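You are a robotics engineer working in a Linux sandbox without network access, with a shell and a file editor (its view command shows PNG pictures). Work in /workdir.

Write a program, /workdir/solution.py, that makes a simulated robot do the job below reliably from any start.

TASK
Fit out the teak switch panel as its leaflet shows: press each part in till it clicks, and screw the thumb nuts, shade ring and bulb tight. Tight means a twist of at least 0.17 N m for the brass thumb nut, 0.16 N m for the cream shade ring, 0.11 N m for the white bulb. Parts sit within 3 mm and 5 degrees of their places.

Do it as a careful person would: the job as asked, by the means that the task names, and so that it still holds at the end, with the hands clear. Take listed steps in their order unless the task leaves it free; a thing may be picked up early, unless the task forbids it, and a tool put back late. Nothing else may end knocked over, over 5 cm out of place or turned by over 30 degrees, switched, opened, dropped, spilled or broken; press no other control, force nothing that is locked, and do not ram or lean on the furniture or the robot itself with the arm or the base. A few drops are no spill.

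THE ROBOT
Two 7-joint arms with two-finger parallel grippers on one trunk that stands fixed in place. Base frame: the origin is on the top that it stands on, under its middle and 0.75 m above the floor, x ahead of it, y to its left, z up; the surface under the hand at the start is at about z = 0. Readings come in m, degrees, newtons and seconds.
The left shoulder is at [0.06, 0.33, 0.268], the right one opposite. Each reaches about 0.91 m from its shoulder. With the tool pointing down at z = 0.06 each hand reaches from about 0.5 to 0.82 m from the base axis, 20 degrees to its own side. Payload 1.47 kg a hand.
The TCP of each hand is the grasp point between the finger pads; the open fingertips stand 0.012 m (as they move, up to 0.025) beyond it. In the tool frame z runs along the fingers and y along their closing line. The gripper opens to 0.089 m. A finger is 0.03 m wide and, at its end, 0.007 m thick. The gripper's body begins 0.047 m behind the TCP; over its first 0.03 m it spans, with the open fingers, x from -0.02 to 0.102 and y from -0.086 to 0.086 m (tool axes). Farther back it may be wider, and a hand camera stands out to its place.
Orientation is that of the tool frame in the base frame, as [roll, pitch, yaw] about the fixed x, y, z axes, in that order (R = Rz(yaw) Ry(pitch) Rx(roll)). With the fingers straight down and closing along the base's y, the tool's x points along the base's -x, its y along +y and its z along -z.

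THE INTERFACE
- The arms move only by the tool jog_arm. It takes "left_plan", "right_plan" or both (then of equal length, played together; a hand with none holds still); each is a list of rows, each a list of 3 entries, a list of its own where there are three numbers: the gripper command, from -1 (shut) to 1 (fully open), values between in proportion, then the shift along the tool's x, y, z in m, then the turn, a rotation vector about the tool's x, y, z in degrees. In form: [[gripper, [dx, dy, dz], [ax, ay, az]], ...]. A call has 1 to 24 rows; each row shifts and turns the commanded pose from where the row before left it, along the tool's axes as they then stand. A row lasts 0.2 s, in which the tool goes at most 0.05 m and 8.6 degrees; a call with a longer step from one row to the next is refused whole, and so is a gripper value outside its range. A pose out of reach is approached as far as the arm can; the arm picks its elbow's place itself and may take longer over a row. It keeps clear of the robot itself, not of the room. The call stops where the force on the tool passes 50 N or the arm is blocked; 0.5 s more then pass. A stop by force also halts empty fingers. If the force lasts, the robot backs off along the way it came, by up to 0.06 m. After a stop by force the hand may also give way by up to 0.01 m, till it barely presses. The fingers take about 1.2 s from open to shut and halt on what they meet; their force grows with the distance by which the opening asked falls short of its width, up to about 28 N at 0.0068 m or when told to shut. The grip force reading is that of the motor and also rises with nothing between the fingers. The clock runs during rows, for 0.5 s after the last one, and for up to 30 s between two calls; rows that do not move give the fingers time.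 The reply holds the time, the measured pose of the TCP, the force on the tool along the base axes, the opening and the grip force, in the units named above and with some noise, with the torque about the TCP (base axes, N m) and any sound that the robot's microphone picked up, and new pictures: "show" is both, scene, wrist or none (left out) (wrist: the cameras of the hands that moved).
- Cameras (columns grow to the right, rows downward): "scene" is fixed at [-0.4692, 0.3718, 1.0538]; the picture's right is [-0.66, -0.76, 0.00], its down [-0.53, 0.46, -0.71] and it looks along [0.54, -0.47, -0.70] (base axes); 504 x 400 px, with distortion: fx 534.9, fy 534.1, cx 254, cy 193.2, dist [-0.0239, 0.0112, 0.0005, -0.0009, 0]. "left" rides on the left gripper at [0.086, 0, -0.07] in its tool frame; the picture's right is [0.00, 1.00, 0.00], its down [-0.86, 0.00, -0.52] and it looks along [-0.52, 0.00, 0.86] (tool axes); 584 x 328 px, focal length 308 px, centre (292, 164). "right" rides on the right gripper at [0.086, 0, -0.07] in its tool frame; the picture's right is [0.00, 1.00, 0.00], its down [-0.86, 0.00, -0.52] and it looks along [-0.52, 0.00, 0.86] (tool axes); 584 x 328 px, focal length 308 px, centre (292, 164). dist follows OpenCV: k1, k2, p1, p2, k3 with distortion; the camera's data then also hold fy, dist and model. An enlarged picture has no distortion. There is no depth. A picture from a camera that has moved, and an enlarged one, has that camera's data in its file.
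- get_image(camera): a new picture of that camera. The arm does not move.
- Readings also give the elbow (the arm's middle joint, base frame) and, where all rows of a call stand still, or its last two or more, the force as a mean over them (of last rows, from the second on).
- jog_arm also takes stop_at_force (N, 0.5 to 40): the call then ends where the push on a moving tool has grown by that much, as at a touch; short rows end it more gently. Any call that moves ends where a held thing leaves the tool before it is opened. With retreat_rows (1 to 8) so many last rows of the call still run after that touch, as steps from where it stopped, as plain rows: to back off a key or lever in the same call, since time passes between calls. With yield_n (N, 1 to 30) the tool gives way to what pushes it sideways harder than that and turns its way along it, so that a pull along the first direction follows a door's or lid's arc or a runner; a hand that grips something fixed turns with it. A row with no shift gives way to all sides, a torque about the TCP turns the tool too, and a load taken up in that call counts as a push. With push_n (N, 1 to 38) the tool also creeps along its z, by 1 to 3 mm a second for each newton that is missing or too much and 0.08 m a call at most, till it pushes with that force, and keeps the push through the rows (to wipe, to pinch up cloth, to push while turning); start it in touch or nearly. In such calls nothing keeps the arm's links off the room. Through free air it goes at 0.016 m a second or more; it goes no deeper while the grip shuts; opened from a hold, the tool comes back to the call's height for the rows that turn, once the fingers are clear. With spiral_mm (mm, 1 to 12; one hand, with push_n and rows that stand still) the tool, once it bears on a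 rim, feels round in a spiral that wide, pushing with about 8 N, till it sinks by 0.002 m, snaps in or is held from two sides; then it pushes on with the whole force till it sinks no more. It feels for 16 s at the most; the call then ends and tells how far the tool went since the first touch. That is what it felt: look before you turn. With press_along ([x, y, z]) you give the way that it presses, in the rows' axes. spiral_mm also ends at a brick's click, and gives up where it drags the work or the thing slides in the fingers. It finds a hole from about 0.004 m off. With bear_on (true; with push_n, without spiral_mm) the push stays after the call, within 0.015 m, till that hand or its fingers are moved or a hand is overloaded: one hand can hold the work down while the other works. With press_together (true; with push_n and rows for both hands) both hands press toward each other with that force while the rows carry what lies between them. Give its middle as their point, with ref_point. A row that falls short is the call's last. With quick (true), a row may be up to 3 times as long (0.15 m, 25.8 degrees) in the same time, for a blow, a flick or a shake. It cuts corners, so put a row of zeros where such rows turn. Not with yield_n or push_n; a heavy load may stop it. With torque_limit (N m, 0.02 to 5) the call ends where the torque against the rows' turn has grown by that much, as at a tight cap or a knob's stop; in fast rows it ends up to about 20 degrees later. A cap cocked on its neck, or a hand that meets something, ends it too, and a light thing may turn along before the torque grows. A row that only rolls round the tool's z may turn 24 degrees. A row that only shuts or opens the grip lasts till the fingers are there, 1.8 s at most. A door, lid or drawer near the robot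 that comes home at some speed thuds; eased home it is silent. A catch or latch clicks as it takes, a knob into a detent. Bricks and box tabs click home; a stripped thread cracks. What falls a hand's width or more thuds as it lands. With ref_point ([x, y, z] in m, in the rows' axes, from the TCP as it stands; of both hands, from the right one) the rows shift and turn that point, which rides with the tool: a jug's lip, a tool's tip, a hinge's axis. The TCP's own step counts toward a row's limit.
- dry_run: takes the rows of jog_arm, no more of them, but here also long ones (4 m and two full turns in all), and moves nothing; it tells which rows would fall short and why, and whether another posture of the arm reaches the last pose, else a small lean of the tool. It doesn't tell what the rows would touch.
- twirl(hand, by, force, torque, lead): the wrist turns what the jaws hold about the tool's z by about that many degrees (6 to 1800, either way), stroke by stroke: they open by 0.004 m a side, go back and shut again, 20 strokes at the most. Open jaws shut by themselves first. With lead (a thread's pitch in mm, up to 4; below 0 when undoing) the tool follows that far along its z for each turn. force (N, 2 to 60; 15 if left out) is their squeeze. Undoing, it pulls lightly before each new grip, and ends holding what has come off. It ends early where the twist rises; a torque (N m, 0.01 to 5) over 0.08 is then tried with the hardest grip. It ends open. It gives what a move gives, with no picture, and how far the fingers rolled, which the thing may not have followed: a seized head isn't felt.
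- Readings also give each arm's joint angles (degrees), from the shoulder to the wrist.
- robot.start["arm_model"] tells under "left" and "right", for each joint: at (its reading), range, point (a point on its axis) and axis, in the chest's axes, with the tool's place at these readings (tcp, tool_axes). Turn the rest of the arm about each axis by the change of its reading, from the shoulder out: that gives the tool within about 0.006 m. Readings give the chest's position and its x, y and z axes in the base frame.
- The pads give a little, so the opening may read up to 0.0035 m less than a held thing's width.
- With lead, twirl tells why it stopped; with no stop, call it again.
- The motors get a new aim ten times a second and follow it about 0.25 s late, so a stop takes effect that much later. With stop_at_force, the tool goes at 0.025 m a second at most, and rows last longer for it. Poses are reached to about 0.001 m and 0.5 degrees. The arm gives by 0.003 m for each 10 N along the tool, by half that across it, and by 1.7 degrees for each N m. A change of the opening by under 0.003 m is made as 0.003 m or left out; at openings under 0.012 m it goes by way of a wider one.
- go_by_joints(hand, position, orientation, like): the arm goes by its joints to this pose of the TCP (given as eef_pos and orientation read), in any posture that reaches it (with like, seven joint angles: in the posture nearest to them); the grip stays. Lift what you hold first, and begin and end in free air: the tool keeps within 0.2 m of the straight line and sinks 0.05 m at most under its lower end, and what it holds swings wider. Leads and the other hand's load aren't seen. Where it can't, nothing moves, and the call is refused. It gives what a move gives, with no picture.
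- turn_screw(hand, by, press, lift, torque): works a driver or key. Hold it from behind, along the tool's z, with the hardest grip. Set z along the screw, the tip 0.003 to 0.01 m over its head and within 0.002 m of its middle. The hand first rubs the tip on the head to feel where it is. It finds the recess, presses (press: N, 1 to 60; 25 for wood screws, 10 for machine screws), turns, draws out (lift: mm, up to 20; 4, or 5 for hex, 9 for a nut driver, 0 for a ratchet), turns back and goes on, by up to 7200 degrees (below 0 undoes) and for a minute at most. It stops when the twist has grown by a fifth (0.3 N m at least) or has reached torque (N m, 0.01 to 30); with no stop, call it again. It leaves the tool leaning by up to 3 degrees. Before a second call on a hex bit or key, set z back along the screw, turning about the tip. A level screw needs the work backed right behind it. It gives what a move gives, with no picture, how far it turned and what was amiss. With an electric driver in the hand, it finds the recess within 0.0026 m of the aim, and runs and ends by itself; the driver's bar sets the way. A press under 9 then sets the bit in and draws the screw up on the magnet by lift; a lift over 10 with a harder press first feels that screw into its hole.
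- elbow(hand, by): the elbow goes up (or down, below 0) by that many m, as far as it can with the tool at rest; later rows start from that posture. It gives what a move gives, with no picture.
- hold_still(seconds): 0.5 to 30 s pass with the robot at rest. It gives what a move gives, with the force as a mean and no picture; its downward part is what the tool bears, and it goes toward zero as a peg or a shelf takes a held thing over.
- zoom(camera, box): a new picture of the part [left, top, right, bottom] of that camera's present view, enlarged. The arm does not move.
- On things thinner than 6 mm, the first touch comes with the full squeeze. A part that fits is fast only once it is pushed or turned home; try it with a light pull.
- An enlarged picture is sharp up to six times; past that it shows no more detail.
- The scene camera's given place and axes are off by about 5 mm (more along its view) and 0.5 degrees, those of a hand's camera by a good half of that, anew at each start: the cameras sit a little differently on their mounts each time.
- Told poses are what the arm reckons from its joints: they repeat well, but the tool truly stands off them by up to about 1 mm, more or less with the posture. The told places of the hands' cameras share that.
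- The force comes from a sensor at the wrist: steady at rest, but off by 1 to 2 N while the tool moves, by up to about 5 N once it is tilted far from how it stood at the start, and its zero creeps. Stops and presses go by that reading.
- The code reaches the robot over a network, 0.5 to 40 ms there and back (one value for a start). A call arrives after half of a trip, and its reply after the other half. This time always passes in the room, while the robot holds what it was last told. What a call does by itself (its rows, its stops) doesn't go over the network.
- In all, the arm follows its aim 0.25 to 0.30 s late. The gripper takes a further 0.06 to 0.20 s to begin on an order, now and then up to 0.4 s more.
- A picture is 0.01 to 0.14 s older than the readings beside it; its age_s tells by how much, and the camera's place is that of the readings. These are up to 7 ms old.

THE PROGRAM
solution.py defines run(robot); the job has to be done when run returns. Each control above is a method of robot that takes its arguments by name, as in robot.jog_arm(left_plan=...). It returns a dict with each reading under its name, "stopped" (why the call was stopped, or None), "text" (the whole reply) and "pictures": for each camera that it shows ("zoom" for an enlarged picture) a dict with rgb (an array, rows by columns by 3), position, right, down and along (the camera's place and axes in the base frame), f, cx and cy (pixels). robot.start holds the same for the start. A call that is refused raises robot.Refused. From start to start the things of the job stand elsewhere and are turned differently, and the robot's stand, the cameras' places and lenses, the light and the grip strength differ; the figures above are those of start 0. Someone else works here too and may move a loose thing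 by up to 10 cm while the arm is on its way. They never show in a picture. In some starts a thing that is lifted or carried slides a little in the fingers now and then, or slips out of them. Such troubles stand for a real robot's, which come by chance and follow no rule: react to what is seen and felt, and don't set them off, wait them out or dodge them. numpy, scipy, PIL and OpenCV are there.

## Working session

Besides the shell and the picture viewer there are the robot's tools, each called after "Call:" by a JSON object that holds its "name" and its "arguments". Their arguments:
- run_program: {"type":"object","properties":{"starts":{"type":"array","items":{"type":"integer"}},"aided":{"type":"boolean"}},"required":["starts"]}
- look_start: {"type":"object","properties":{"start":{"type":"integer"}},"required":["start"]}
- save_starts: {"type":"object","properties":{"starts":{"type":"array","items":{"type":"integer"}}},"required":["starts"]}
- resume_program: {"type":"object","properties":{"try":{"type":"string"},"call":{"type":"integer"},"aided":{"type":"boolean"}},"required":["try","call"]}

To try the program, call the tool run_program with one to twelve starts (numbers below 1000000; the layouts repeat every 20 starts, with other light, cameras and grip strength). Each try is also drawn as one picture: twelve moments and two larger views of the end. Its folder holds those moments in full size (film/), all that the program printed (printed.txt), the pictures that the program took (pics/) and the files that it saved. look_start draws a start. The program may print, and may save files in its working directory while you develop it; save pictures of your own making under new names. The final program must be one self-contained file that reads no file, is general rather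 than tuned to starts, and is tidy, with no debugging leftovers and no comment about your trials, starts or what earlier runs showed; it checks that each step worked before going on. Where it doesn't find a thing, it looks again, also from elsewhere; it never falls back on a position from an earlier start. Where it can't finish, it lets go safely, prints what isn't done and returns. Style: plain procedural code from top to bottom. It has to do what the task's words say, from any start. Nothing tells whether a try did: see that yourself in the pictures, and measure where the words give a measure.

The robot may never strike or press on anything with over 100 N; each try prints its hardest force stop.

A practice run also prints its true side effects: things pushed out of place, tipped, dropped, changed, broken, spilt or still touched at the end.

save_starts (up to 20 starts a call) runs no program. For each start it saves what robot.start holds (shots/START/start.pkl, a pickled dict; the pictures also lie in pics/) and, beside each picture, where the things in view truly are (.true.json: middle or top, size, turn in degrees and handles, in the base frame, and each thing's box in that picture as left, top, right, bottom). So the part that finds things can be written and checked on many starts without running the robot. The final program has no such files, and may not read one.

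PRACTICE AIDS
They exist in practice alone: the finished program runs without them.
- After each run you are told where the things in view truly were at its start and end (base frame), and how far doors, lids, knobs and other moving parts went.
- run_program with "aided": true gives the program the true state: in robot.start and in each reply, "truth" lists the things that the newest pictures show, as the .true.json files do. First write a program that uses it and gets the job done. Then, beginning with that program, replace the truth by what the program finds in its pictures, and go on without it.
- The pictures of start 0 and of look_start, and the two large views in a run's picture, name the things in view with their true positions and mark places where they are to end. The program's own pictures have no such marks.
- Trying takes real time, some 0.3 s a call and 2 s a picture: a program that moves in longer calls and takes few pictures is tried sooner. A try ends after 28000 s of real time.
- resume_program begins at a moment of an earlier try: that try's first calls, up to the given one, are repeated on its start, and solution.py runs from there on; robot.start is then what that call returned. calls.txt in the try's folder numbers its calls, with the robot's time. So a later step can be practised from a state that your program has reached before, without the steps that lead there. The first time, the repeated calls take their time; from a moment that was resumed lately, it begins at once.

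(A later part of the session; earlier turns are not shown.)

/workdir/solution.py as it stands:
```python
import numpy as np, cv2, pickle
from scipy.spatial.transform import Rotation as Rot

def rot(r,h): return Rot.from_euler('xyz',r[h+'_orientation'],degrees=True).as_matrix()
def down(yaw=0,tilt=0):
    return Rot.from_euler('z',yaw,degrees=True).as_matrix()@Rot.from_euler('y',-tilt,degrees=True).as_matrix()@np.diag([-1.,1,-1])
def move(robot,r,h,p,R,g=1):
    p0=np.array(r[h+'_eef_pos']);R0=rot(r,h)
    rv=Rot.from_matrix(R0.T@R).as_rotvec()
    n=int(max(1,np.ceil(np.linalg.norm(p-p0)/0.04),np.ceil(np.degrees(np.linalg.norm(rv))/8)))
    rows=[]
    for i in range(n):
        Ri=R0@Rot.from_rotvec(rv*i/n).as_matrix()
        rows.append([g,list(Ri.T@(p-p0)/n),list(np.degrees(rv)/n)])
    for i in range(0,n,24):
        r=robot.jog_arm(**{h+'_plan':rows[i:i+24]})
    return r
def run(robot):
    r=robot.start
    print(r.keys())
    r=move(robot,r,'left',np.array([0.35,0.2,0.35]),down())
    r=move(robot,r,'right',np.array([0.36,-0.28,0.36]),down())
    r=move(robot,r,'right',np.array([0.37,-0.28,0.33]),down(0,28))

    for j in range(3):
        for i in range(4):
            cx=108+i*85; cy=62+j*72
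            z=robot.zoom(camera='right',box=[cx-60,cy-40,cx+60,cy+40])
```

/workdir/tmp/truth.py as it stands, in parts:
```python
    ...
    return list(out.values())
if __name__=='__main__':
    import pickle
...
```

View /workdir/tmp/leaf0.png

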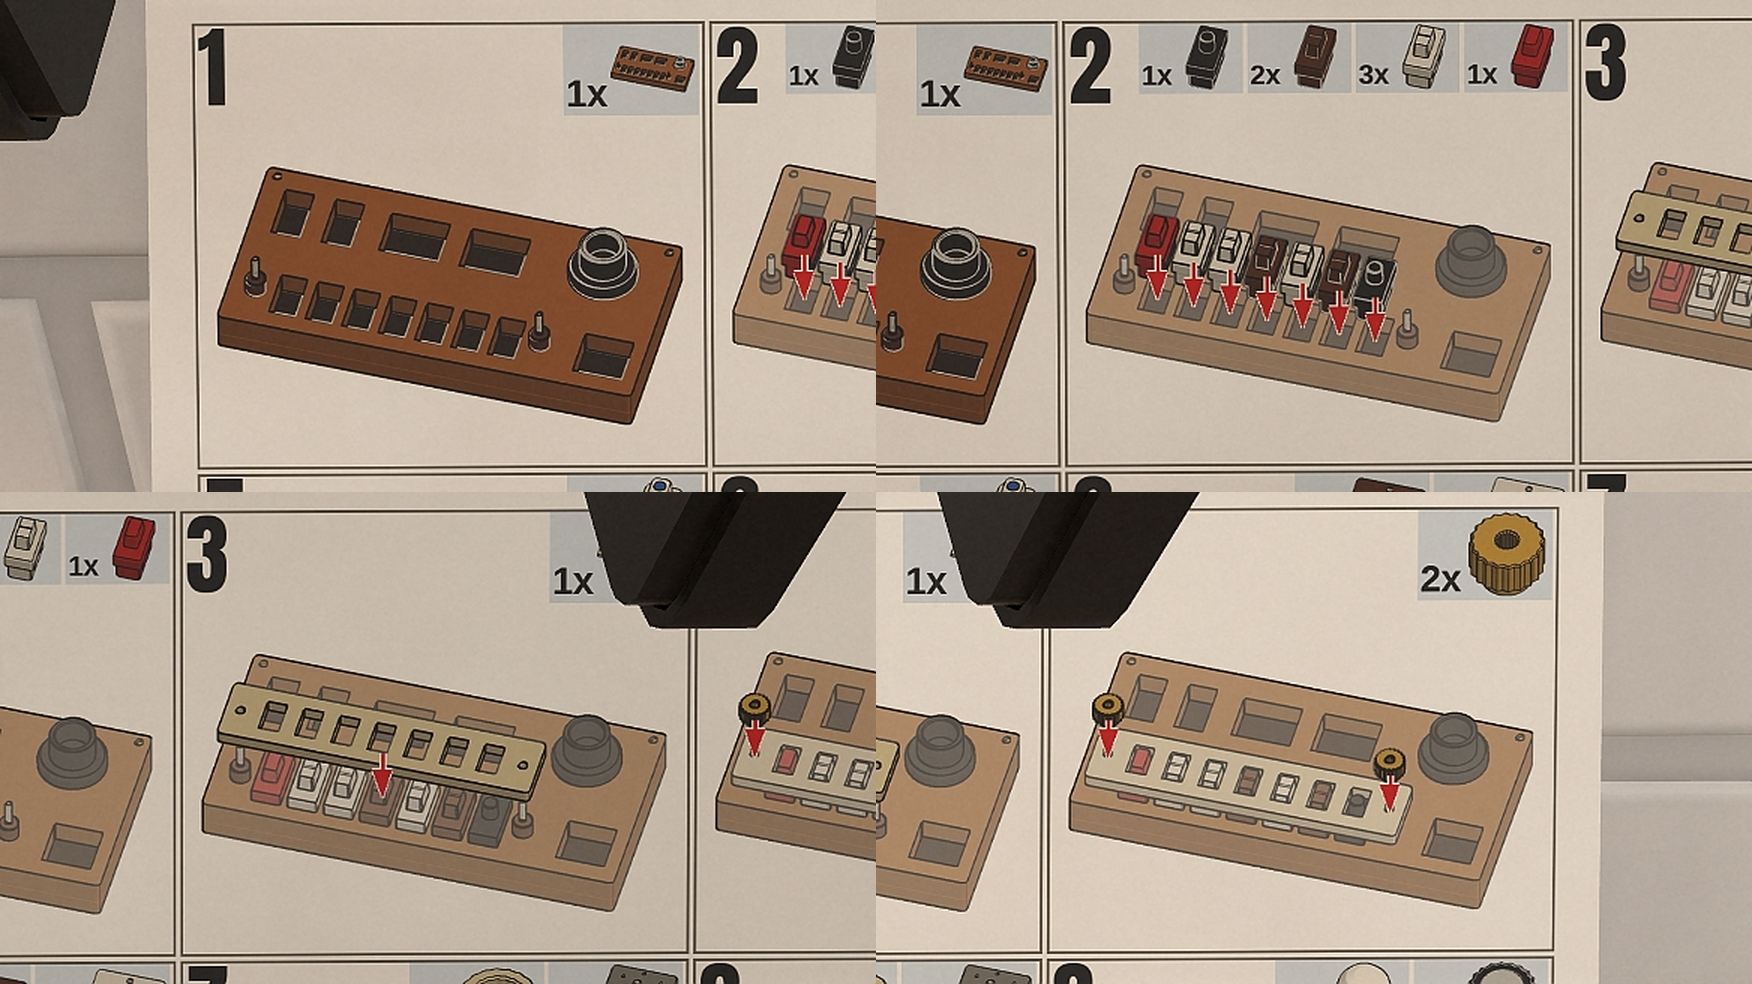

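View /workdir/tmp/leaf1.png

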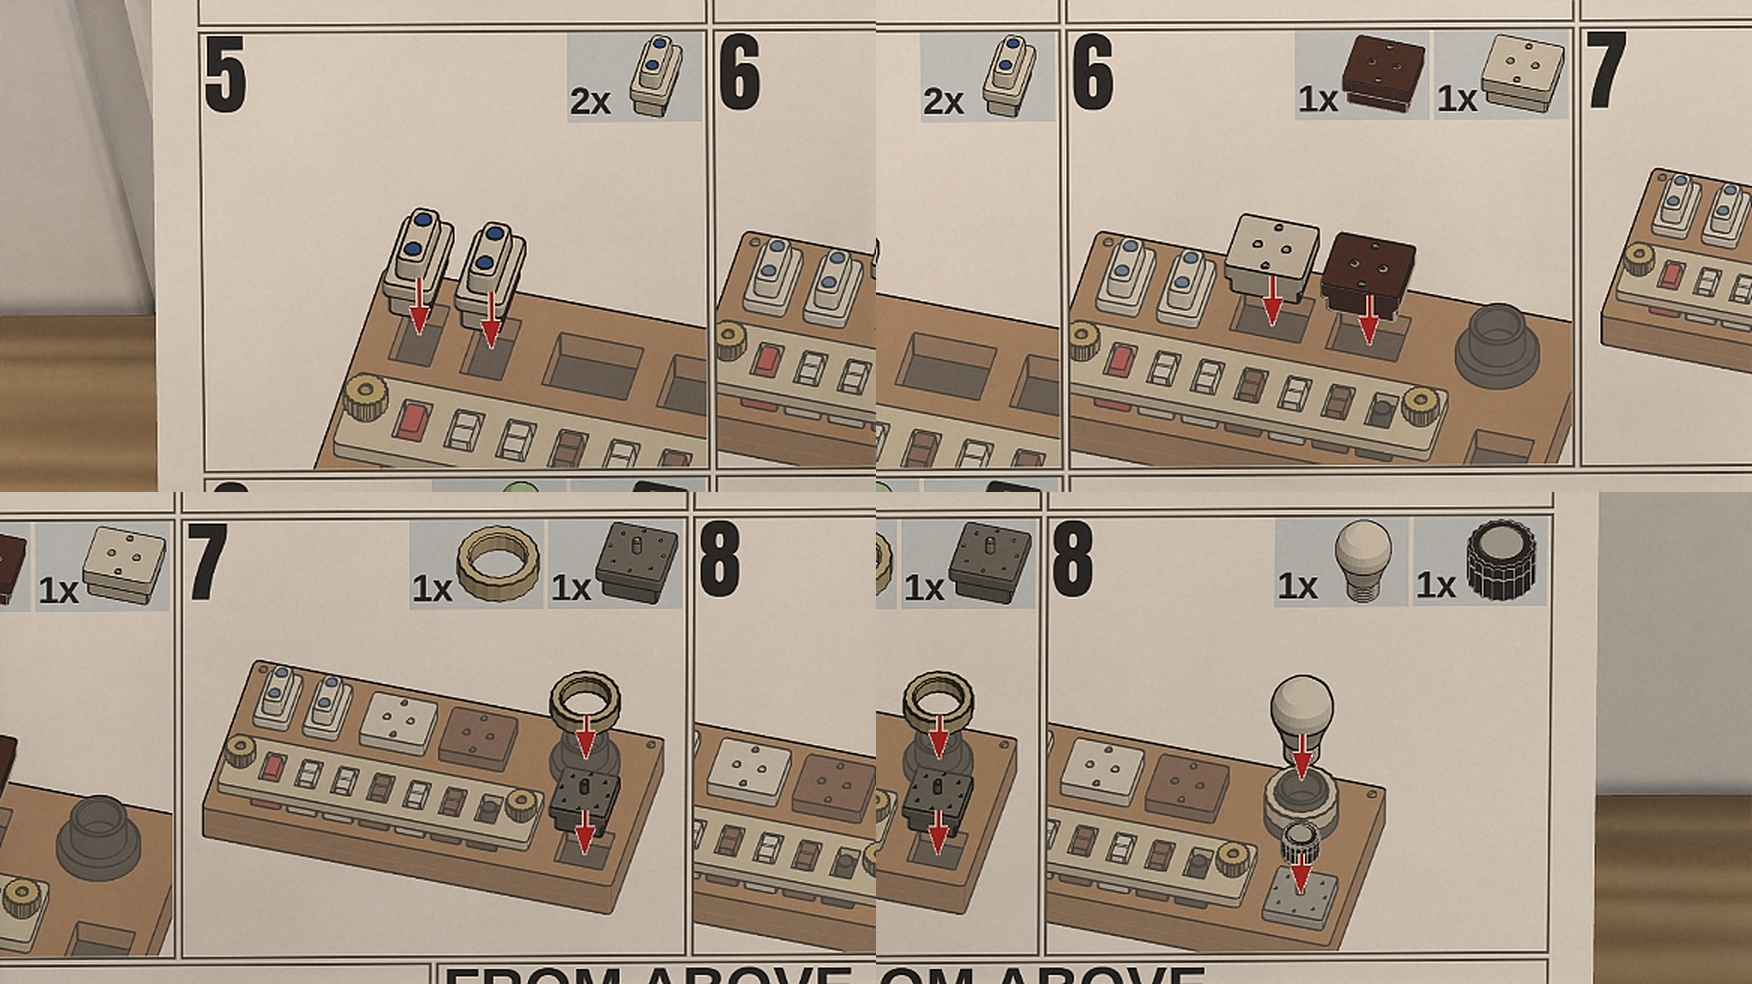

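View /workdir/tmp/leaf2.png

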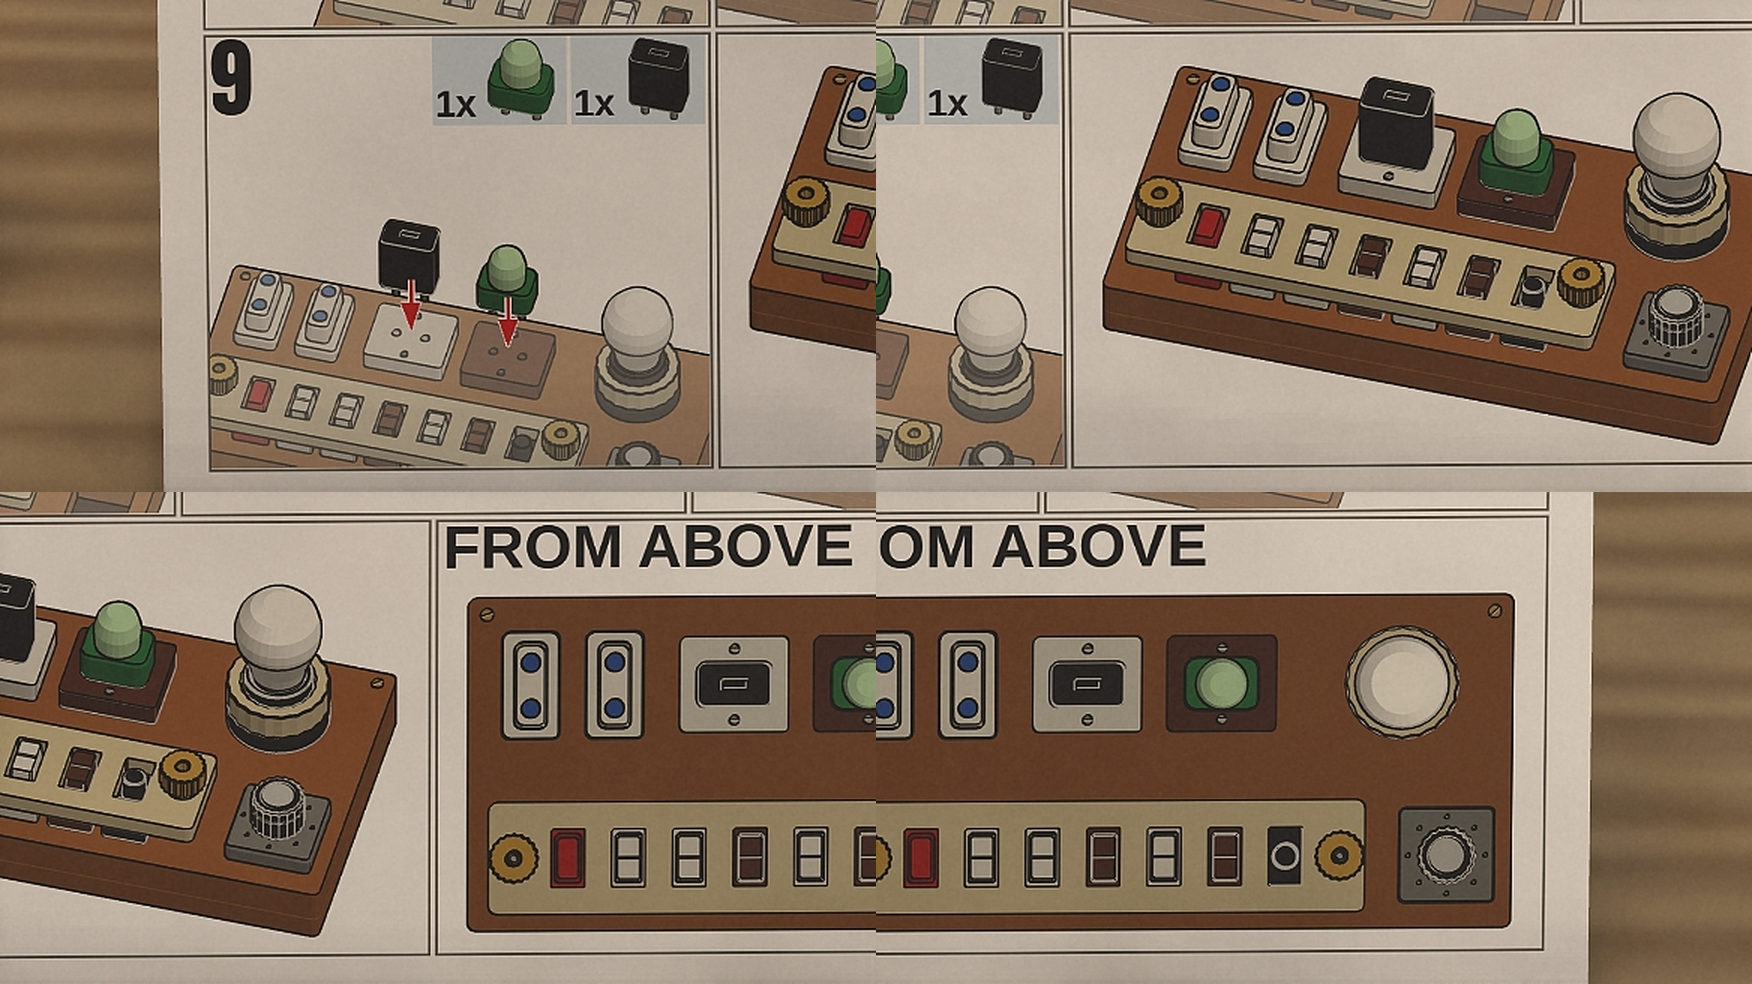

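```bash
cd /workdir; python3 -c "
import pickle,numpy as np
from scipy.spatial.transform import Rotation as Rot
np.set_printoptions(precision=4,suppress=True)
for s in range(20):
    st=pickle.load(open(f'shots/{s}/start.pkl','rb'))
    for h in ['left','right']:
        p=st['pictures'][h]
        R=Rot.from_euler('xyz',st[h+'_orientation'],degrees=True).as_matrix()
        print(s,h,p['rgb'].shape,p['f'],p['cx'],p['cy'],p.get('dist'),R.T@(p['position']-st[h+'_eef_pos']),R.T@p['along'],R.T@p['right'])
    p=st['pictures']['scene']; print('   scene',p['position'],p['f'],p['rgb'].shape)
"
python3 -c "
from PIL import Image
for g in range(2):
  for h in ['left','right']:
    im=Image.new('RGB',(584*3,328*4))
    for i in range(10):
        s=g*10+i
        im.paste(Image.open(f'shots/{s}/pics/000_{h}.png'),(584*(i%3),328*(i//3)))
    im.save(f'tmp/{h}{g}.png')
"
```

```text
0 left (328, 584, 3) 307.8 292.0 164.0 None [ 0.0868 -0.001  -0.0708] [-0.5178  0.0005  0.8555] [ 0.0001  1.     -0.0006]
0 right (328, 584, 3) 307.8 292.0 164.0 None [ 0.0868 -0.0011 -0.0701] [-0.5184  0.0004  0.8551] [-0.0008  1.     -0.0009]
   scene [-0.4692  0.3718  1.0538] 534.9 (400, 504, 3)
1 left (328, 584, 3) 307.8 292.0 164.0 None [ 0.0872  0.0013 -0.0707] [-0.5171  0.0016  0.856 ] [ 0.0018  1.     -0.0009]
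1 right (328, 584, 3) 307.8 292.0 164.0 None [ 0.0874  0.001  -0.0705] [-0.5176  0.0011  0.8556] [ 0.0014  1.     -0.0005]
   scene [-0.0055  0.0186  1.2188] 511.2 (400, 504, 3)
2 left (328, 584, 3) 307.8 292.0 164.0 None [ 0.0854 -0.0006 -0.0707] [-0.5167 -0.0008  0.8562] [-0.0014  1.      0.0001]
2 right (328, 584, 3) 307.8 292.0 164.0 None [ 0.0855 -0.0004 -0.0705] [-0.5169 -0.0018  0.8561] [-0.0016  1.      0.0012]
   scene [-0.1165  0.2364  0.9592] 372.9 (400, 504, 3)
3 left (328, 584, 3) 307.8 292.0 164.0 None [ 0.0876  0.0007 -0.0708] [-0.5171 -0.0013  0.8559] [0.0001 1.     0.0016]
3 right (328, 584, 3) 307.8 292.0 164.0 None [ 0.0877  0.0009 -0.0709] [-0.5178 -0.0023  0.8555] [-0.0007  1.      0.0022]
   scene [-0.0956 -1.1469  0.6658] 421.2 (400, 504, 3)
4 left (328, 584, 3) 307.8 292.0 164.0 None [ 0.085  -0.0008 -0.0712] [-0.5177 -0.001   0.8555] [0.0002 1.     0.0014]
4 right (328, 584, 3) 307.8 292.0 164.0 None [ 0.085  -0.0002 -0.0706] [-0.5184 -0.001   0.8551] [-0.001   1.      0.0005]
   scene [0.0502 0.7803 0.6374] 390.0 (400, 504, 3)
5 left (328, 584, 3) 307.8 292.0 164.0 None [ 0.085   0.0006 -0.0708] [-0.5172 -0.0002  0.8559] [-0.0017  1.     -0.0008]
5 right (328, 584, 3) 307.8 292.0 164.0 None [ 0.0851  0.001  -0.0708] [-0.517  -0.0006  0.856 ] [-0.0007  1.      0.0003]
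   scene [-0.4525 -1.2426  0.857 ] 534.9 (400, 504, 3)
6 left (328, 584, 3) 307.8 292.0 164.0 None [ 0.0855 -0.0008 -0.0708] [-0.5184 -0.0004  0.8552] [-0.0006  1.      0.0001]
6 right (328, 584, 3) 307.8 292.0 164.0 None [ 0.0856 -0.0006 -0.0704] [-0.5169 -0.0002  0.8561] [0.0001 1.     0.0003]
   scene [-0.2873  0.3589  0.7768] 442.1 (400, 504, 3)
7 left (328, 584, 3) 307.8 292.0 164.0 None [ 0.0874 -0.0001 -0.0707] [-0.5174 -0.0001  0.8558] [-0.0009  1.     -0.0004]
7 right (328, 584, 3) 307.8 292.0 164.0 None [ 0.0873 -0.0006 -0.0704] [-0.5166  0.0013  0.8562] [-0.0006  1.     -0.0017]
   scene [ 0.0549 -0.0928  1.0865] 478.9 (400, 504, 3)
8 left (328, 584, 3) 307.8 292.0 164.0 None [ 0.0877 -0.0002 -0.071 ] [-0.517 -0.     0.856] [-0.0007  1.     -0.0004]
8 right (328, 584, 3) 307.8 292.0 164.0 None [ 0.0875 -0.0007 -0.0703] [-0.5177 -0.0001  0.8555] [-0.0008  1.     -0.0003]
   scene [-0.173   0.4339  0.9805] 510.1 (400, 504, 3)
9 left (328, 584, 3) 307.8 292.0 164.0 None [ 0.0851  0.0002 -0.0708] [-0.5167 -0.0005  0.8562] [0.0013 1.     0.0013]
9 right (328, 584, 3) 307.8 292.0 164.0 None [ 0.0852  0.0006 -0.0705] [-0.5164  0.0009  0.8564] [ 0.0017  1.     -0.    ]
   scene [-0.3994 -1.36    0.8768] 534.9 (400, 504, 3)
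10 left (328, 584, 3) 307.8 292.0 164.0 None [ 0.0856  0.0008 -0.0709] [-0.5181  0.0007  0.8554] [ 0.0008  1.     -0.0003]
10 right (328, 584, 3) 307.8 292.0 164.0 None [ 0.0858  0.0009 -0.0703] [-0.5178 -0.0004  0.8555] [0.0012 1.     0.0011]
   scene [-0.0913  0.278   0.9719] 372.9 (400, 504, 3)
11 left (328, 584, 3) 307.8 292.0 164.0 None [ 0.0854 -0.0014 -0.0705] [-0.5167 -0.0006  0.8562] [-0.0022  1.     -0.0006]
11 right (328, 584, 3) 307.8 292.0 164.0 None [ 0.0854 -0.0011 -0.0704] [-0.5169 -0.0001  0.856 ] [-0.0024  1.     -0.0013]
   scene [-0.0564 -1.1824  0.6713] 437.1 (400, 504, 3)
12 left (328, 584, 3) 307.8 292.0 164.0 None [ 0.0851  0.0013 -0.0708] [-0.5181 -0.0008  0.8552] [-0.001   1.      0.0003]
12 right (328, 584, 3) 307.8 292.0 164.0 None [ 0.0862  0.0013 -0.0696] [-0.5181  0.0001  0.8553] [-0.0001  1.     -0.    ]
   scene [-0.7321 -1.1318  1.3029] 534.9 (400, 504, 3)
13 left (328, 584, 3) 307.8 292.0 164.0 None [ 0.085   0.0005 -0.0708] [-0.5175 -0.0021  0.8557] [-0.0012  1.      0.0017]
13 right (328, 584, 3) 307.8 292.0 164.0 None [ 0.0849  0.0006 -0.0705] [-0.5166 -0.0015  0.8563] [-0.0006  1.      0.0013]
   scene [-0.1034 -0.0318  0.7852] 246.1 (400, 504, 3)
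14 left (328, 584, 3) 307.8 292.0 164.0 None [ 0.0866  0.0009 -0.0697] [-0.5165  0.0001  0.8563] [-0.0004  1.     -0.0003]
14 right (328, 584, 3) 307.8 292.0 164.0 None [ 0.0856  0.0007 -0.0704] [-0.5166  0.0004  0.8562] [ 0.0003  1.     -0.0004]
   scene [ 0.0184 -0.021   1.1132] 527.4 (400, 504, 3)
15 left (328, 584, 3) 307.8 292.0 164.0 None [ 0.0849  0.0005 -0.071 ] [-0.5171  0.0017  0.8559] [ 0.0007  1.     -0.0016]
15 right (328, 584, 3) 307.8 292.0 164.0 None [ 0.085   0.0006 -0.0708] [-0.5172  0.0005  0.8559] [-0.0003  1.     -0.0008]
   scene [-0.0233  0.1792  0.9048] 386.9 (400, 504, 3)
16 left (328, 584, 3) 307.8 292.0 164.0 None [ 0.0853  0.0007 -0.0708] [-0.517   0.0009  0.856 ] [-0.      1.     -0.0012]
16 right (328, 584, 3) 307.8 292.0 164.0 None [ 0.0853  0.0008 -0.0702] [-0.5158  0.0001  0.8567] [-0.0001  1.     -0.0001]
   scene [-0.1833 -0.1268  1.4733] 472.2 (400, 504, 3)
17 left (328, 584, 3) 307.8 292.0 164.0 None [ 0.086  -0.0013 -0.0706] [-0.5176  0.0015  0.8556] [ 0.0021  1.     -0.0004]
17 right (328, 584, 3) 307.8 292.0 164.0 None [ 0.0861 -0.0011 -0.0704] [-0.5173  0.0006  0.8559] [ 0.0009  1.     -0.0001]
   scene [ 0.0115 -1.2048  0.3376] 497.3 (400, 504, 3)
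18 left (328, 584, 3) 307.8 292.0 164.0 None [ 0.0874  0.0012 -0.0708] [-0.5165 -0.0006  0.8562] [-0.0003  1.      0.0005]
18 right (328, 584, 3) 307.8 292.0 164.0 None [ 0.0872  0.0004 -0.0705] [-0.5161  0.0003  0.8565] [ 0.0005  1.     -0.    ]
   scene [-0.1679 -0.3329  1.5221] 534.9 (400, 504, 3)
19 left (328, 584, 3) 307.8 292.0 164.0 None [ 0.0855 -0.0009 -0.0708] [-0.5166 -0.0001  0.8562] [0.0001 1.     0.0001]
19 right (328, 584, 3) 307.8 292.0 164.0 None [ 0.085  -0.001  -0.0703] [-0.5174  0.0009  0.8558] [ 0.0004  1.     -0.0009]
   scene [-0.0872  0.2297  0.9376] 367.0 (400, 504, 3)
```

View /workdir/tmp/right0.png

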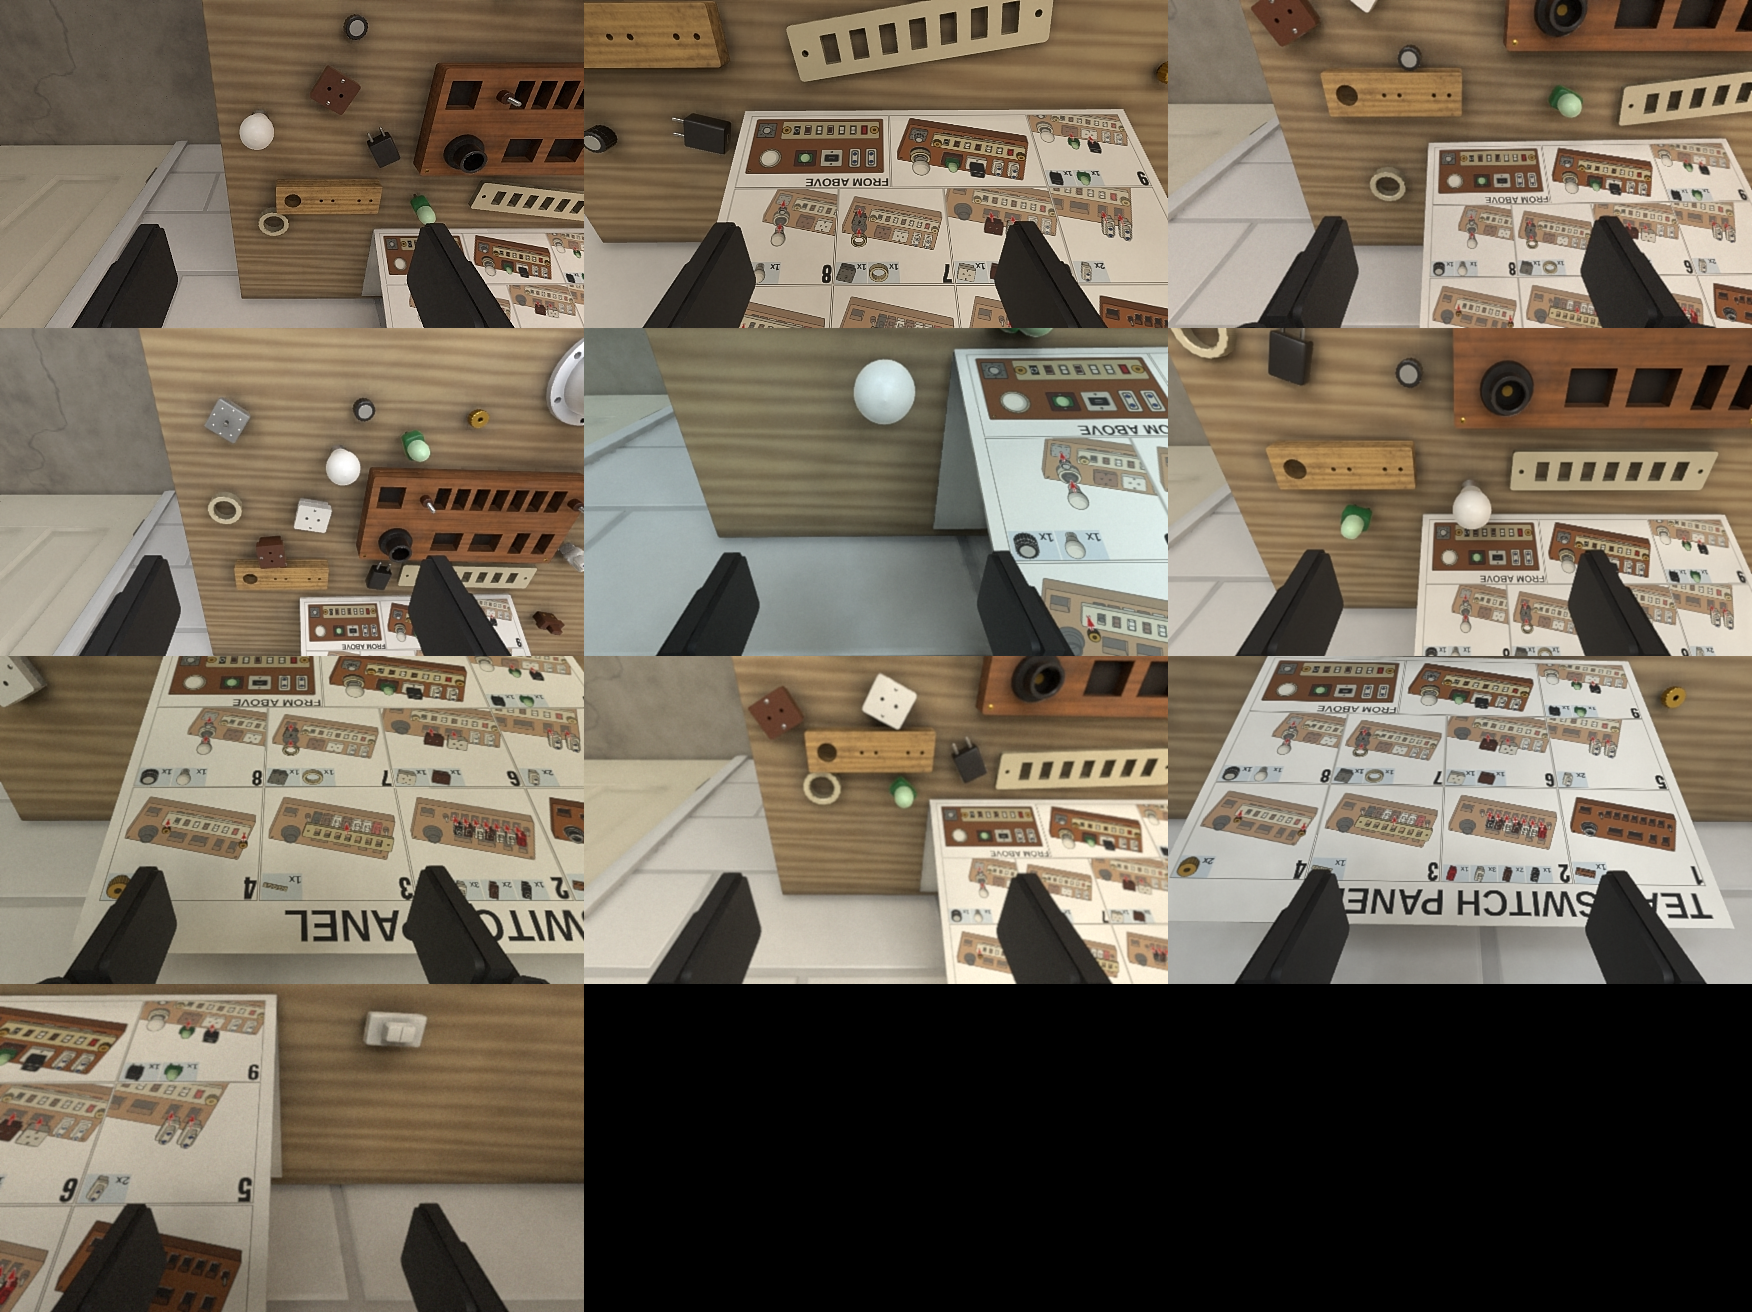

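```bash
mkdir -p /workdir/dev; cd /workdir; cat > dev/x0.py <<'E'
import numpy as np, cv2, pickle, time
from scipy.spatial.transform import Rotation as Rot
np.set_printoptions(precision=4,suppress=True,linewidth=160)
S={}
def rot(r,h): return Rot.from_euler('xyz',r[h+'_orientation'],degrees=True).as_matrix()
def Rz(a): return Rot.from_euler('z',a,degrees=True).as_matrix()
def Ry(a): return Rot.from_euler('y',a,degrees=True).as_matrix()
def Rx(a): return Rot.from_euler('x',a,degrees=True).as_matrix()
def down(yaw=0,tilt=0):
    return Rz(yaw)@Ry(-tilt)@np.diag([-1.,1,-1])
def rows_to(h,p,R,g,step=0.04,turn=8,p0=None,R0=None):
    r=S['r']
    if p0 is None: p0=np.array(r[h+'_eef_pos']);R0=rot(r,h)
    rv=Rot.from_matrix(R0.T@R).as_rotvec()
    n=int(max(1,np.ceil(np.linalg.norm(p-p0)/step),np.ceil(np.degrees(np.linalg.norm(rv))/turn)))
    rows=[]
    for i in range(n):
        Ri=R0@Rot.from_rotvec(rv*i/n).as_matrix()
        rows.append([g,[float(v) for v in Ri.T@(p-p0)/n],[float(v) for v in np.degrees(rv)/n]])
    return rows
def brief(h,tag=''):
    r=S['r']
    extra=[l for l in r['text'].split('\n') if not l.startswith(('left_','right_','chest','clock'))]
    print(tag,'t',r['clock'],h,r[h+'_eef_pos'],r[h+'_orientation'],'F',r[h+'_wrist_force'],'T',r[h+'_wrist_torque'],'gap',r[h+'_finger_gap'],r[h+'_grasp_force'],'q',r[h+'_joint angles'],'STOP',r['stopped'],extra)
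def move(h,p,R,g=1,step=0.04,say=True,**kw):
    rows=rows_to(h,np.array(p,float),R,g,step)
    for i in range(0,len(rows),24):
        S['r']=S['robot'].jog_arm(**{h+'_plan':rows[i:i+24]},**kw)
    if say: brief(h,'move')
    return S['r']
def jog(h,rows,tag='jog',**kw):
    S['r']=S['robot'].jog_arm(**{h+'_plan':rows},**kw); brief(h,tag); return S['r']
def still(h,g,n=2,**kw): return jog(h,[[g,[0,0,0],[0,0,0]]]*n,'still',**kw)
def joints(h,p,R,like=None,say=True):
    kw={} if like is None else {'like':[float(v) for v in like]}
    try:
        S['r']=S['robot'].go_by_joints(hand=h,position=[float(v) for v in p],orientation=[float(v) for v in Rot.from_matrix(R).as_euler('xyz',degrees=True)],**kw)
        if say: brief(h,'joints')
        return True
    except S['robot'].Refused as e:
        print('refused',np.round(p,3),e); return False
SHOTS=[]
def shot(h,tag,box=None):
    robot=S['robot']
    a=robot.get_image(camera=h) if box is None else robot.zoom(camera=h,box=[float(v) for v in box])
    p=dict(a['pictures'][h if box is None else 'zoom'])
    p.update(tag=tag,hand=h,truth=a.get('truth'),reading={k:v for k,v in S['r'].items() if k not in('pictures','text','truth','arm_model')})
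    SHOTS.append(p); return p
def dump(): pickle.dump(SHOTS,open('shots.pkl','wb'))
def project(p,X):
    d=np.atleast_2d(X)-p['position']; z=d@p['along']
    return np.stack([p['cx']+p['f']*(d@p['right'])/z,p['cy']+p['f']*(d@p['down'])/z],-1)
def campose(h):
    r=S['r'];R=rot(r,h);p=np.array(r[h+'_eef_pos'])
    return dict(position=p+R@[0.086,0,-0.0707],right=R@[0,1,0],down=R@[-0.8557,0,-0.5174],along=R@[-0.5174,0,0.8557],f=307.8,cx=292,cy=164)
def zoomat(h,X,k,tag):
    u,v=project(campose(h),X)[0]; w,hh=292/k,164/k
    u=np.clip(u,w,584-w);v=np.clip(v,hh,328-hh)
    return shot(h,tag,[u-w,v-hh,u+w,v+hh])
def aim(X,dist,yaw,elev):
    "tool pose with camera looking at X from dist, camera axis elev degrees off vertical"
    R=down(yaw,elev-31.16)
    c=np.array(X)-dist*(R@[-0.5174,0,0.8557])
    return c-R@[0.086,0,-0.0707],R
def begin(robot):
    S['robot']=robot;S['r']=robot.start
E
cat > dev/e1.py <<'E'
def run(robot):
    begin(robot)
    print(robot.start['truth'])
    t=time.time()
    move('left',[0.35,0.25,0.35],down())
    B=np.array([0.275,-0.35,0.03])
    move('right',[0.33,-0.5,0.3],down())
    for X,d,yaw,el in [(B,0.3,0,0),(B,0.3,0,20),(B,0.3,-45,10),(B,0.3,-90,10),(B,0.3,-135,15),(B,0.3,-170,30),(B,0.3,-90,35),(B,0.3,-10,5),(B,0.3,45,20),(B,0.3,90,20),(B,0.3,90,40)]:
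        p,R=aim(X,d,yaw,el)
        if joints('right',p,R):
            still('right',1)
            shot('right',f'board {yaw} {el}')
            if (yaw,el) in [(0,0),(-90,35),(90,40)]:
                for dy in (-0.11,0,0.11):
                  for dx in (-0.04,0.04):
                    zoomat('right',B+[dx,dy,0],3.5,'boardzoom')
    print(time.time()-t)
    dump()
E
cat dev/x0.py dev/e1.py > solution.py
```

```text
(no output)
```

Call:
{"name": "run_program", "arguments": {"starts": [0], "aided": true}}

```text
start 0: the program ran to its end; ended at 39 s after 53 calls; force stops 0; side effects: none; picture: runs/005_start0/film.png
truly, at the start (base frame, m): teak board middle [0.275, -0.35, 0.034], turned -90.0 degrees; cream cover strip middle [0.428, -0.274, 0.005], turned -98.0 degrees; red indicator module middle [0.264, 0.019, 0.022], turned 26.0 degrees; white switch module middle [0.382, -0.08, 0.022], turned 74.0 degrees; white switch module middle [0.119, -0.204, 0.022], turned 97.0 degrees; brown switch module middle [0.34, -0.154, 0.022], turned -92.0 degrees; white switch module middle [0.153, -0.106, 0.022], turned 3.0 degrees; brown switch module middle [0.271, -0.145, 0.022], turned -11.0 degrees; black bell push module middle [0.356, 0.083, 0.022], turned 132.0 degrees; brass thumb nut middle [0.178, 0.121, 0.009], turned -68.0 degrees; brass thumb nut middle [0.172, -0.035, 0.009], turned 59.0 degrees; porcelain fuse carrier middle [0.541, -0.037, 0.022], turned -150.0 degrees; porcelain fuse carrier middle [0.44, 0.096, 0.022], turned -32.0 degrees; white socket module middle [0.049, -0.712, 0.015], turned 125.0 degrees; brown socket module middle [0.227, -0.652, 0.015], turned 60.0 degrees; black charger middle [0.316, -0.573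, 0.011], turned 119.0 degrees
truly, at the end (base frame, m): teak board middle [0.275, -0.35, 0.034], turned -90.0 degrees; cream cover strip middle [0.428, -0.274, 0.005], turned -98.0 degrees; red indicator module middle [0.264, 0.019, 0.022], turned 26.0 degrees; white switch module middle [0.382, -0.08, 0.022], turned 74.0 degrees; white switch module middle [0.119, -0.204, 0.022], turned 97.0 degrees; brown switch module middle [0.34, -0.154, 0.022], turned -92.0 degrees; white switch module middle [0.153, -0.106, 0.022], turned 3.0 degrees; brown switch module middle [0.271, -0.145, 0.022], turned -11.0 degrees; black bell push module middle [0.356, 0.083, 0.022], turned 132.0 degrees; brass thumb nut middle [0.178, 0.121, 0.009], turned -68.0 degrees; brass thumb nut middle [0.172, -0.035, 0.009], turned 59.0 degrees; porcelain fuse carrier middle [0.541, -0.037, 0.022], turned -150.0 degrees; porcelain fuse carrier middle [0.44, 0.096, 0.022], turned -32.0 degrees; white socket module middle [0.049, -0.712, 0.015], turned 125.0 degrees; green night light middle [0.423, -0.494, 0.031], turned 33.0 degrees; grey regulator module middle [0.084, -0.451, 0.021], turned 65.0 degrees
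9.4, -4.8, 152.7, -3.0, 65.7, -8.8] STOP None []
still t 22.2 right [0.3396, -0.3386, 0.2174] [-179.9, -1.1, 9.9] F [-0.1, -0.2, -0.5] T [0.03, -0.01, 0.0] gap 0.0887 0.0 q [3.6, -39.7, -4.9, 152.9, -3.1, 65.6, -8.9] STOP None ["right joints allow a turn about the tool's z of: [260.0, -230.0]"]
joints t 23.8 right [0.2746, -0.2685, 0.2105] [-179.9, 3.8, 90.0] F [0.1, -0.2, -0.3] T [0.01, 0.02, -0.01] gap 0.0887 0.0 q [43.0, -54.6, -19.1, 158.9, -19.2, 77.1, -53.2] STOP None []
still t 24.8 right [0.2747, -0.2686, 0.2106] [180.0, 3.7, 90.0] F [-0.1, -0.1, -0.2] T [0.0, -0.01, 0.0] gap 0.0887 0.0 q [43.0, -54.6, -19.2, 158.9, -19.2, 77.0, -53.3] STOP None ["right joints allow a turn about the tool's z of: [290.0, -180.0]"]
joints t 27.3 right [0.2947, -0.3537, 0.2276] [179.9, -26.1, 170.1] F [0.2, 0.0, 0.3] T [-0.01, 0.01, 0.01] gap 0.0887 0.0 q [68.0, -53.6, -58.2, 136.2, -26.3, 101.8, -137.9] STOP None []
still t 28.2 right [0.2945, -0.3535, 0.2275] [-180.0, -26.1, 170.0] F [0.3, 0.0, 0.2] T [0.0, 0.03, 0.01] gap 0.0887 0.1 q [68.0, -53.6, -58.1, 136.2, -26.3, 101.8, -137.8] STOP None ["right joints allow a turn about the tool's z of: [350.0, -90.0]"]
joints t 29.9 right [0.2527, -0.3726, 0.2255] [179.7, -11.1, -135.0] F [0.0, -0.3, -0.1] T [0.04, 0.01, 0.0] gap 0.0887 0.0 q [88.7, -98.4, -42.1, 148.2, -45.3, 131.0, -157.6] STOP None []
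still t 30.8 right [0.2527, -0.3727, 0.2257] [179.7, -11.2, -135.1] F [0.0, -0.2, -0.2] T [0.03, 0.01, 0.01] gap 0.0887 0.0 q [88.7, -98.2, -42.2, 148.1, -45.3, 131.0, -157.5] STOP None ["right joints allow a turn about the tool's z of: [360.0, -40.0]"]
joints t 36.1 right [0.2752, -0.3819, 0.2255] [-179.8, -11.1, -90.0] F [-0.2, 0.1, -0.3] T [-0.03, -0.03, 0.01] gap 0.0887 0.0 q [-18.5, -57.5, 13.0, 160.2, 0.0, 74.2, 78.7] STOP None []
still t 37.1 right [0.2751, -0.3818, 0.2255] [-179.8, -11.2, -89.9] F [-0.3, 0.1, -0.2] T [-0.03, -0.04, 0.01] gap 0.0887 0.1 q [-18.5, -57.5, 13.0, 160.3, 0.0, 74.2, 78.7] STOP None ["right joints allow a turn about the tool's z of: [120.0, -350.0]"]
joints t 38.3 right [0.2752, -0.4476, 0.2035] [-180.0, 8.8, -90.1] F [0.2, -0.2, -0.1] T [0.04, 0.03, 0.0] gap 0.0887 0.0 q [-27.1, -41.9, -7.0, 155.5, 2.9, 70.9, 56.8] STOP None []
still t 39.2 right [0.2752, -0.4477, 0.2035] [-180.0, 8.9, -90.1] F [0.1, -0.3, -0.1] T [0.04, 0.02, 0.0] gap 0.0887 0.0 q [-27.1, -41.9, -7.1, 155.5, 3.0, 70.9, 56.8] STOP None ["right joints allow a turn about the tool's z of: [200.0, -300.0]"]
41.196319818496704
```

```bash
cd /workdir; cat > dev/sheet.py <<'E'
import sys,pickle,numpy as np,cv2
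def sheet(ims,cols,out,scale=1):
    h=max(i.shape[0] for i in ims);w=max(i.shape[1] for i in ims)
    rows=(len(ims)+cols-1)//cols
    S=np.zeros((rows*h,cols*w,3),np.uint8)
    for k,i in enumerate(ims): S[k//cols*h:k//cols*h+i.shape[0],k%cols*w:k%cols*w+i.shape[1]]=i
    if scale!=1: S=cv2.resize(S,None,fx=scale,fy=scale,interpolation=cv2.INTER_AREA if scale<1 else cv2.INTER_CUBIC)
    cv2.imwrite(out,S[:,:,::-1])
if __name__=='__main__':
    P=pickle.load(open(sys.argv[1]+'/shots.pkl','rb'))
    sel=eval(sys.argv[2]) if len(sys.argv)>2 else range(len(P))
    ims=[]
    for k in sel:
        i=np.ascontiguousarray(P[k]['rgb']).copy(); cv2.putText(i,f"{k} {P[k]['tag']}",(4,14),0,0.5,(0,255,255),1); ims.append(i)
    sheet(ims,int(sys.argv[3]) if len(sys.argv)>3 else 3,'/workdir/tmp/sheet.png',float(sys.argv[4]) if len(sys.argv)>4 else 1)
    print(len(P))
E
python3 dev/sheet.py runs/005_start0 'range(0,15)'; grep -v "^still" runs/005_start0/printed.txt | cut -c1-250 | head -20
```

```text
29
[{'name': 'teak board', 'centre': [0.275, -0.35, 0.034], 'size': [0.33, 0.16, 0.068], 'yaw': -90.0, 'tilt': 0, 'foot_top_z': [0.0, 0.068]}, {'name': 'cream cover strip', 'centre': [0.428, -0.274, 0.005], 'size': [0.25, 0.054, 0.01], 'yaw': -98.0, 'ti
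move t 2.3 left [0.3499, 0.2506, 0.3498] [-179.9, 0.0, 180.0] F [0.1, -0.1, 0.3] T [0.02, 0.01, 0.0] gap 0.0887 0.0 q [32.8, -35.4, -12.1, 127.7, -6.9, 87.1, -156.7] STOP None ["left joints allow a turn about the tool's z of: [100.0, -360.0]"]
move t 4.2 right [0.3293, -0.5, 0.2996] [-179.8, -0.1, 180.0] F [0.0, -0.1, -0.1] T [0.01, 0.0, 0.01] gap 0.0887 0.0 q [-57.1, -33.9, 19.2, 133.9, 10.6, 78.6, 136.9] STOP None ["right joints allow a turn about the tool's z of: [110.0, -360.0]"]
joints t 5.8 right [0.3122, -0.3493, 0.2248] [-179.8, -31.3, 179.8] F [-0.1, 0.1, -0.2] T [-0.01, -0.01, 0.01] gap 0.0887 0.1 q [-80.8, -42.7, 64.5, 130.8, 21.2, 100.7, 145.0] STOP None []
joints t 8.2 right [0.2432, -0.35, 0.2259] [180.0, -10.8, -180.0] F [0.1, -0.4, -0.2] T [0.06, 0.02, 0.0] gap 0.0887 0.0 q [-63.8, -71.2, 39.7, 152.9, 29.2, 100.0, 132.3] STOP None []
joints t 10.6 right [0.2766, -0.3522, 0.2279] [-179.8, -21.1, 135.1] F [0.0, -0.1, -0.1] T [0.02, 0.0, 0.0] gap 0.0887 0.1 q [-84.4, -60.6, 48.6, 143.0, 35.9, 107.9, 166.6] STOP None []
joints t 16.7 right [0.2753, -0.3523, 0.2286] [-179.7, -21.1, 89.9] F [0.0, -0.7, 0.0] T [0.1, 0.0, 0.0] gap 0.0887 0.0 q [47.5, -85.5, -49.9, 153.6, -32.6, 92.5, -60.2] STOP None []
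joints t 18.9 right [0.2852, -0.3395, 0.2279] [180.0, -16.0, 44.9] F [-0.3, -0.4, 0.1] T [0.05, -0.05, 0.0] gap 0.0887 0.0 q [22.6, -73.9, -29.6, 164.3, -20.1, 73.8, -31.3] STOP None []
joints t 21.3 right [0.34, -0.3385, 0.2172] [-179.9, -0.9, 9.8] F [0.1, -0.1, -0.6] T [0.01, 0.0, 0.0] gap 0.0887 0.1 q [3.5, -39.4, -4.8, 152.7, -3.0, 65.7, -8.8] STOP None []
joints t 23.8 right [0.2746, -0.2685, 0.2105] [-179.9, 3.8, 90.0] F [0.1, -0.2, -0.3] T [0.01, 0.02, -0.01] gap 0.0887 0.0 q [43.0, -54.6, -19.1, 158.9, -19.2, 77.1, -53.2] STOP None []
joints t 27.3 right [0.2947, -0.3537, 0.2276] [179.9, -26.1, 170.1] F [0.2, 0.0, 0.3] T [-0.01, 0.01, 0.01] gap 0.0887 0.0 q [68.0, -53.6, -58.2, 136.2, -26.3, 101.8, -137.9] STOP None []
joints t 29.9 right [0.2527, -0.3726, 0.2255] [179.7, -11.1, -135.0] F [0.0, -0.3, -0.1] T [0.04, 0.01, 0.0] gap 0.0887 0.0 q [88.7, -98.4, -42.1, 148.2, -45.3, 131.0, -157.6] STOP None []
joints t 36.1 right [0.2752, -0.3819, 0.2255] [-179.8, -11.1, -90.0] F [-0.2, 0.1, -0.3] T [-0.03, -0.03, 0.01] gap 0.0887 0.0 q [-18.5, -57.5, 13.0, 160.2, 0.0, 74.2, 78.7] STOP None []
joints t 38.3 right [0.2752, -0.4476, 0.2035] [-180.0, 8.8, -90.1] F [0.2, -0.2, -0.1] T [0.04, 0.03, 0.0] gap 0.0887 0.0 q [-27.1, -41.9, -7.0, 155.5, 2.9, 70.9, 56.8] STOP None []
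41.196319818496704
```

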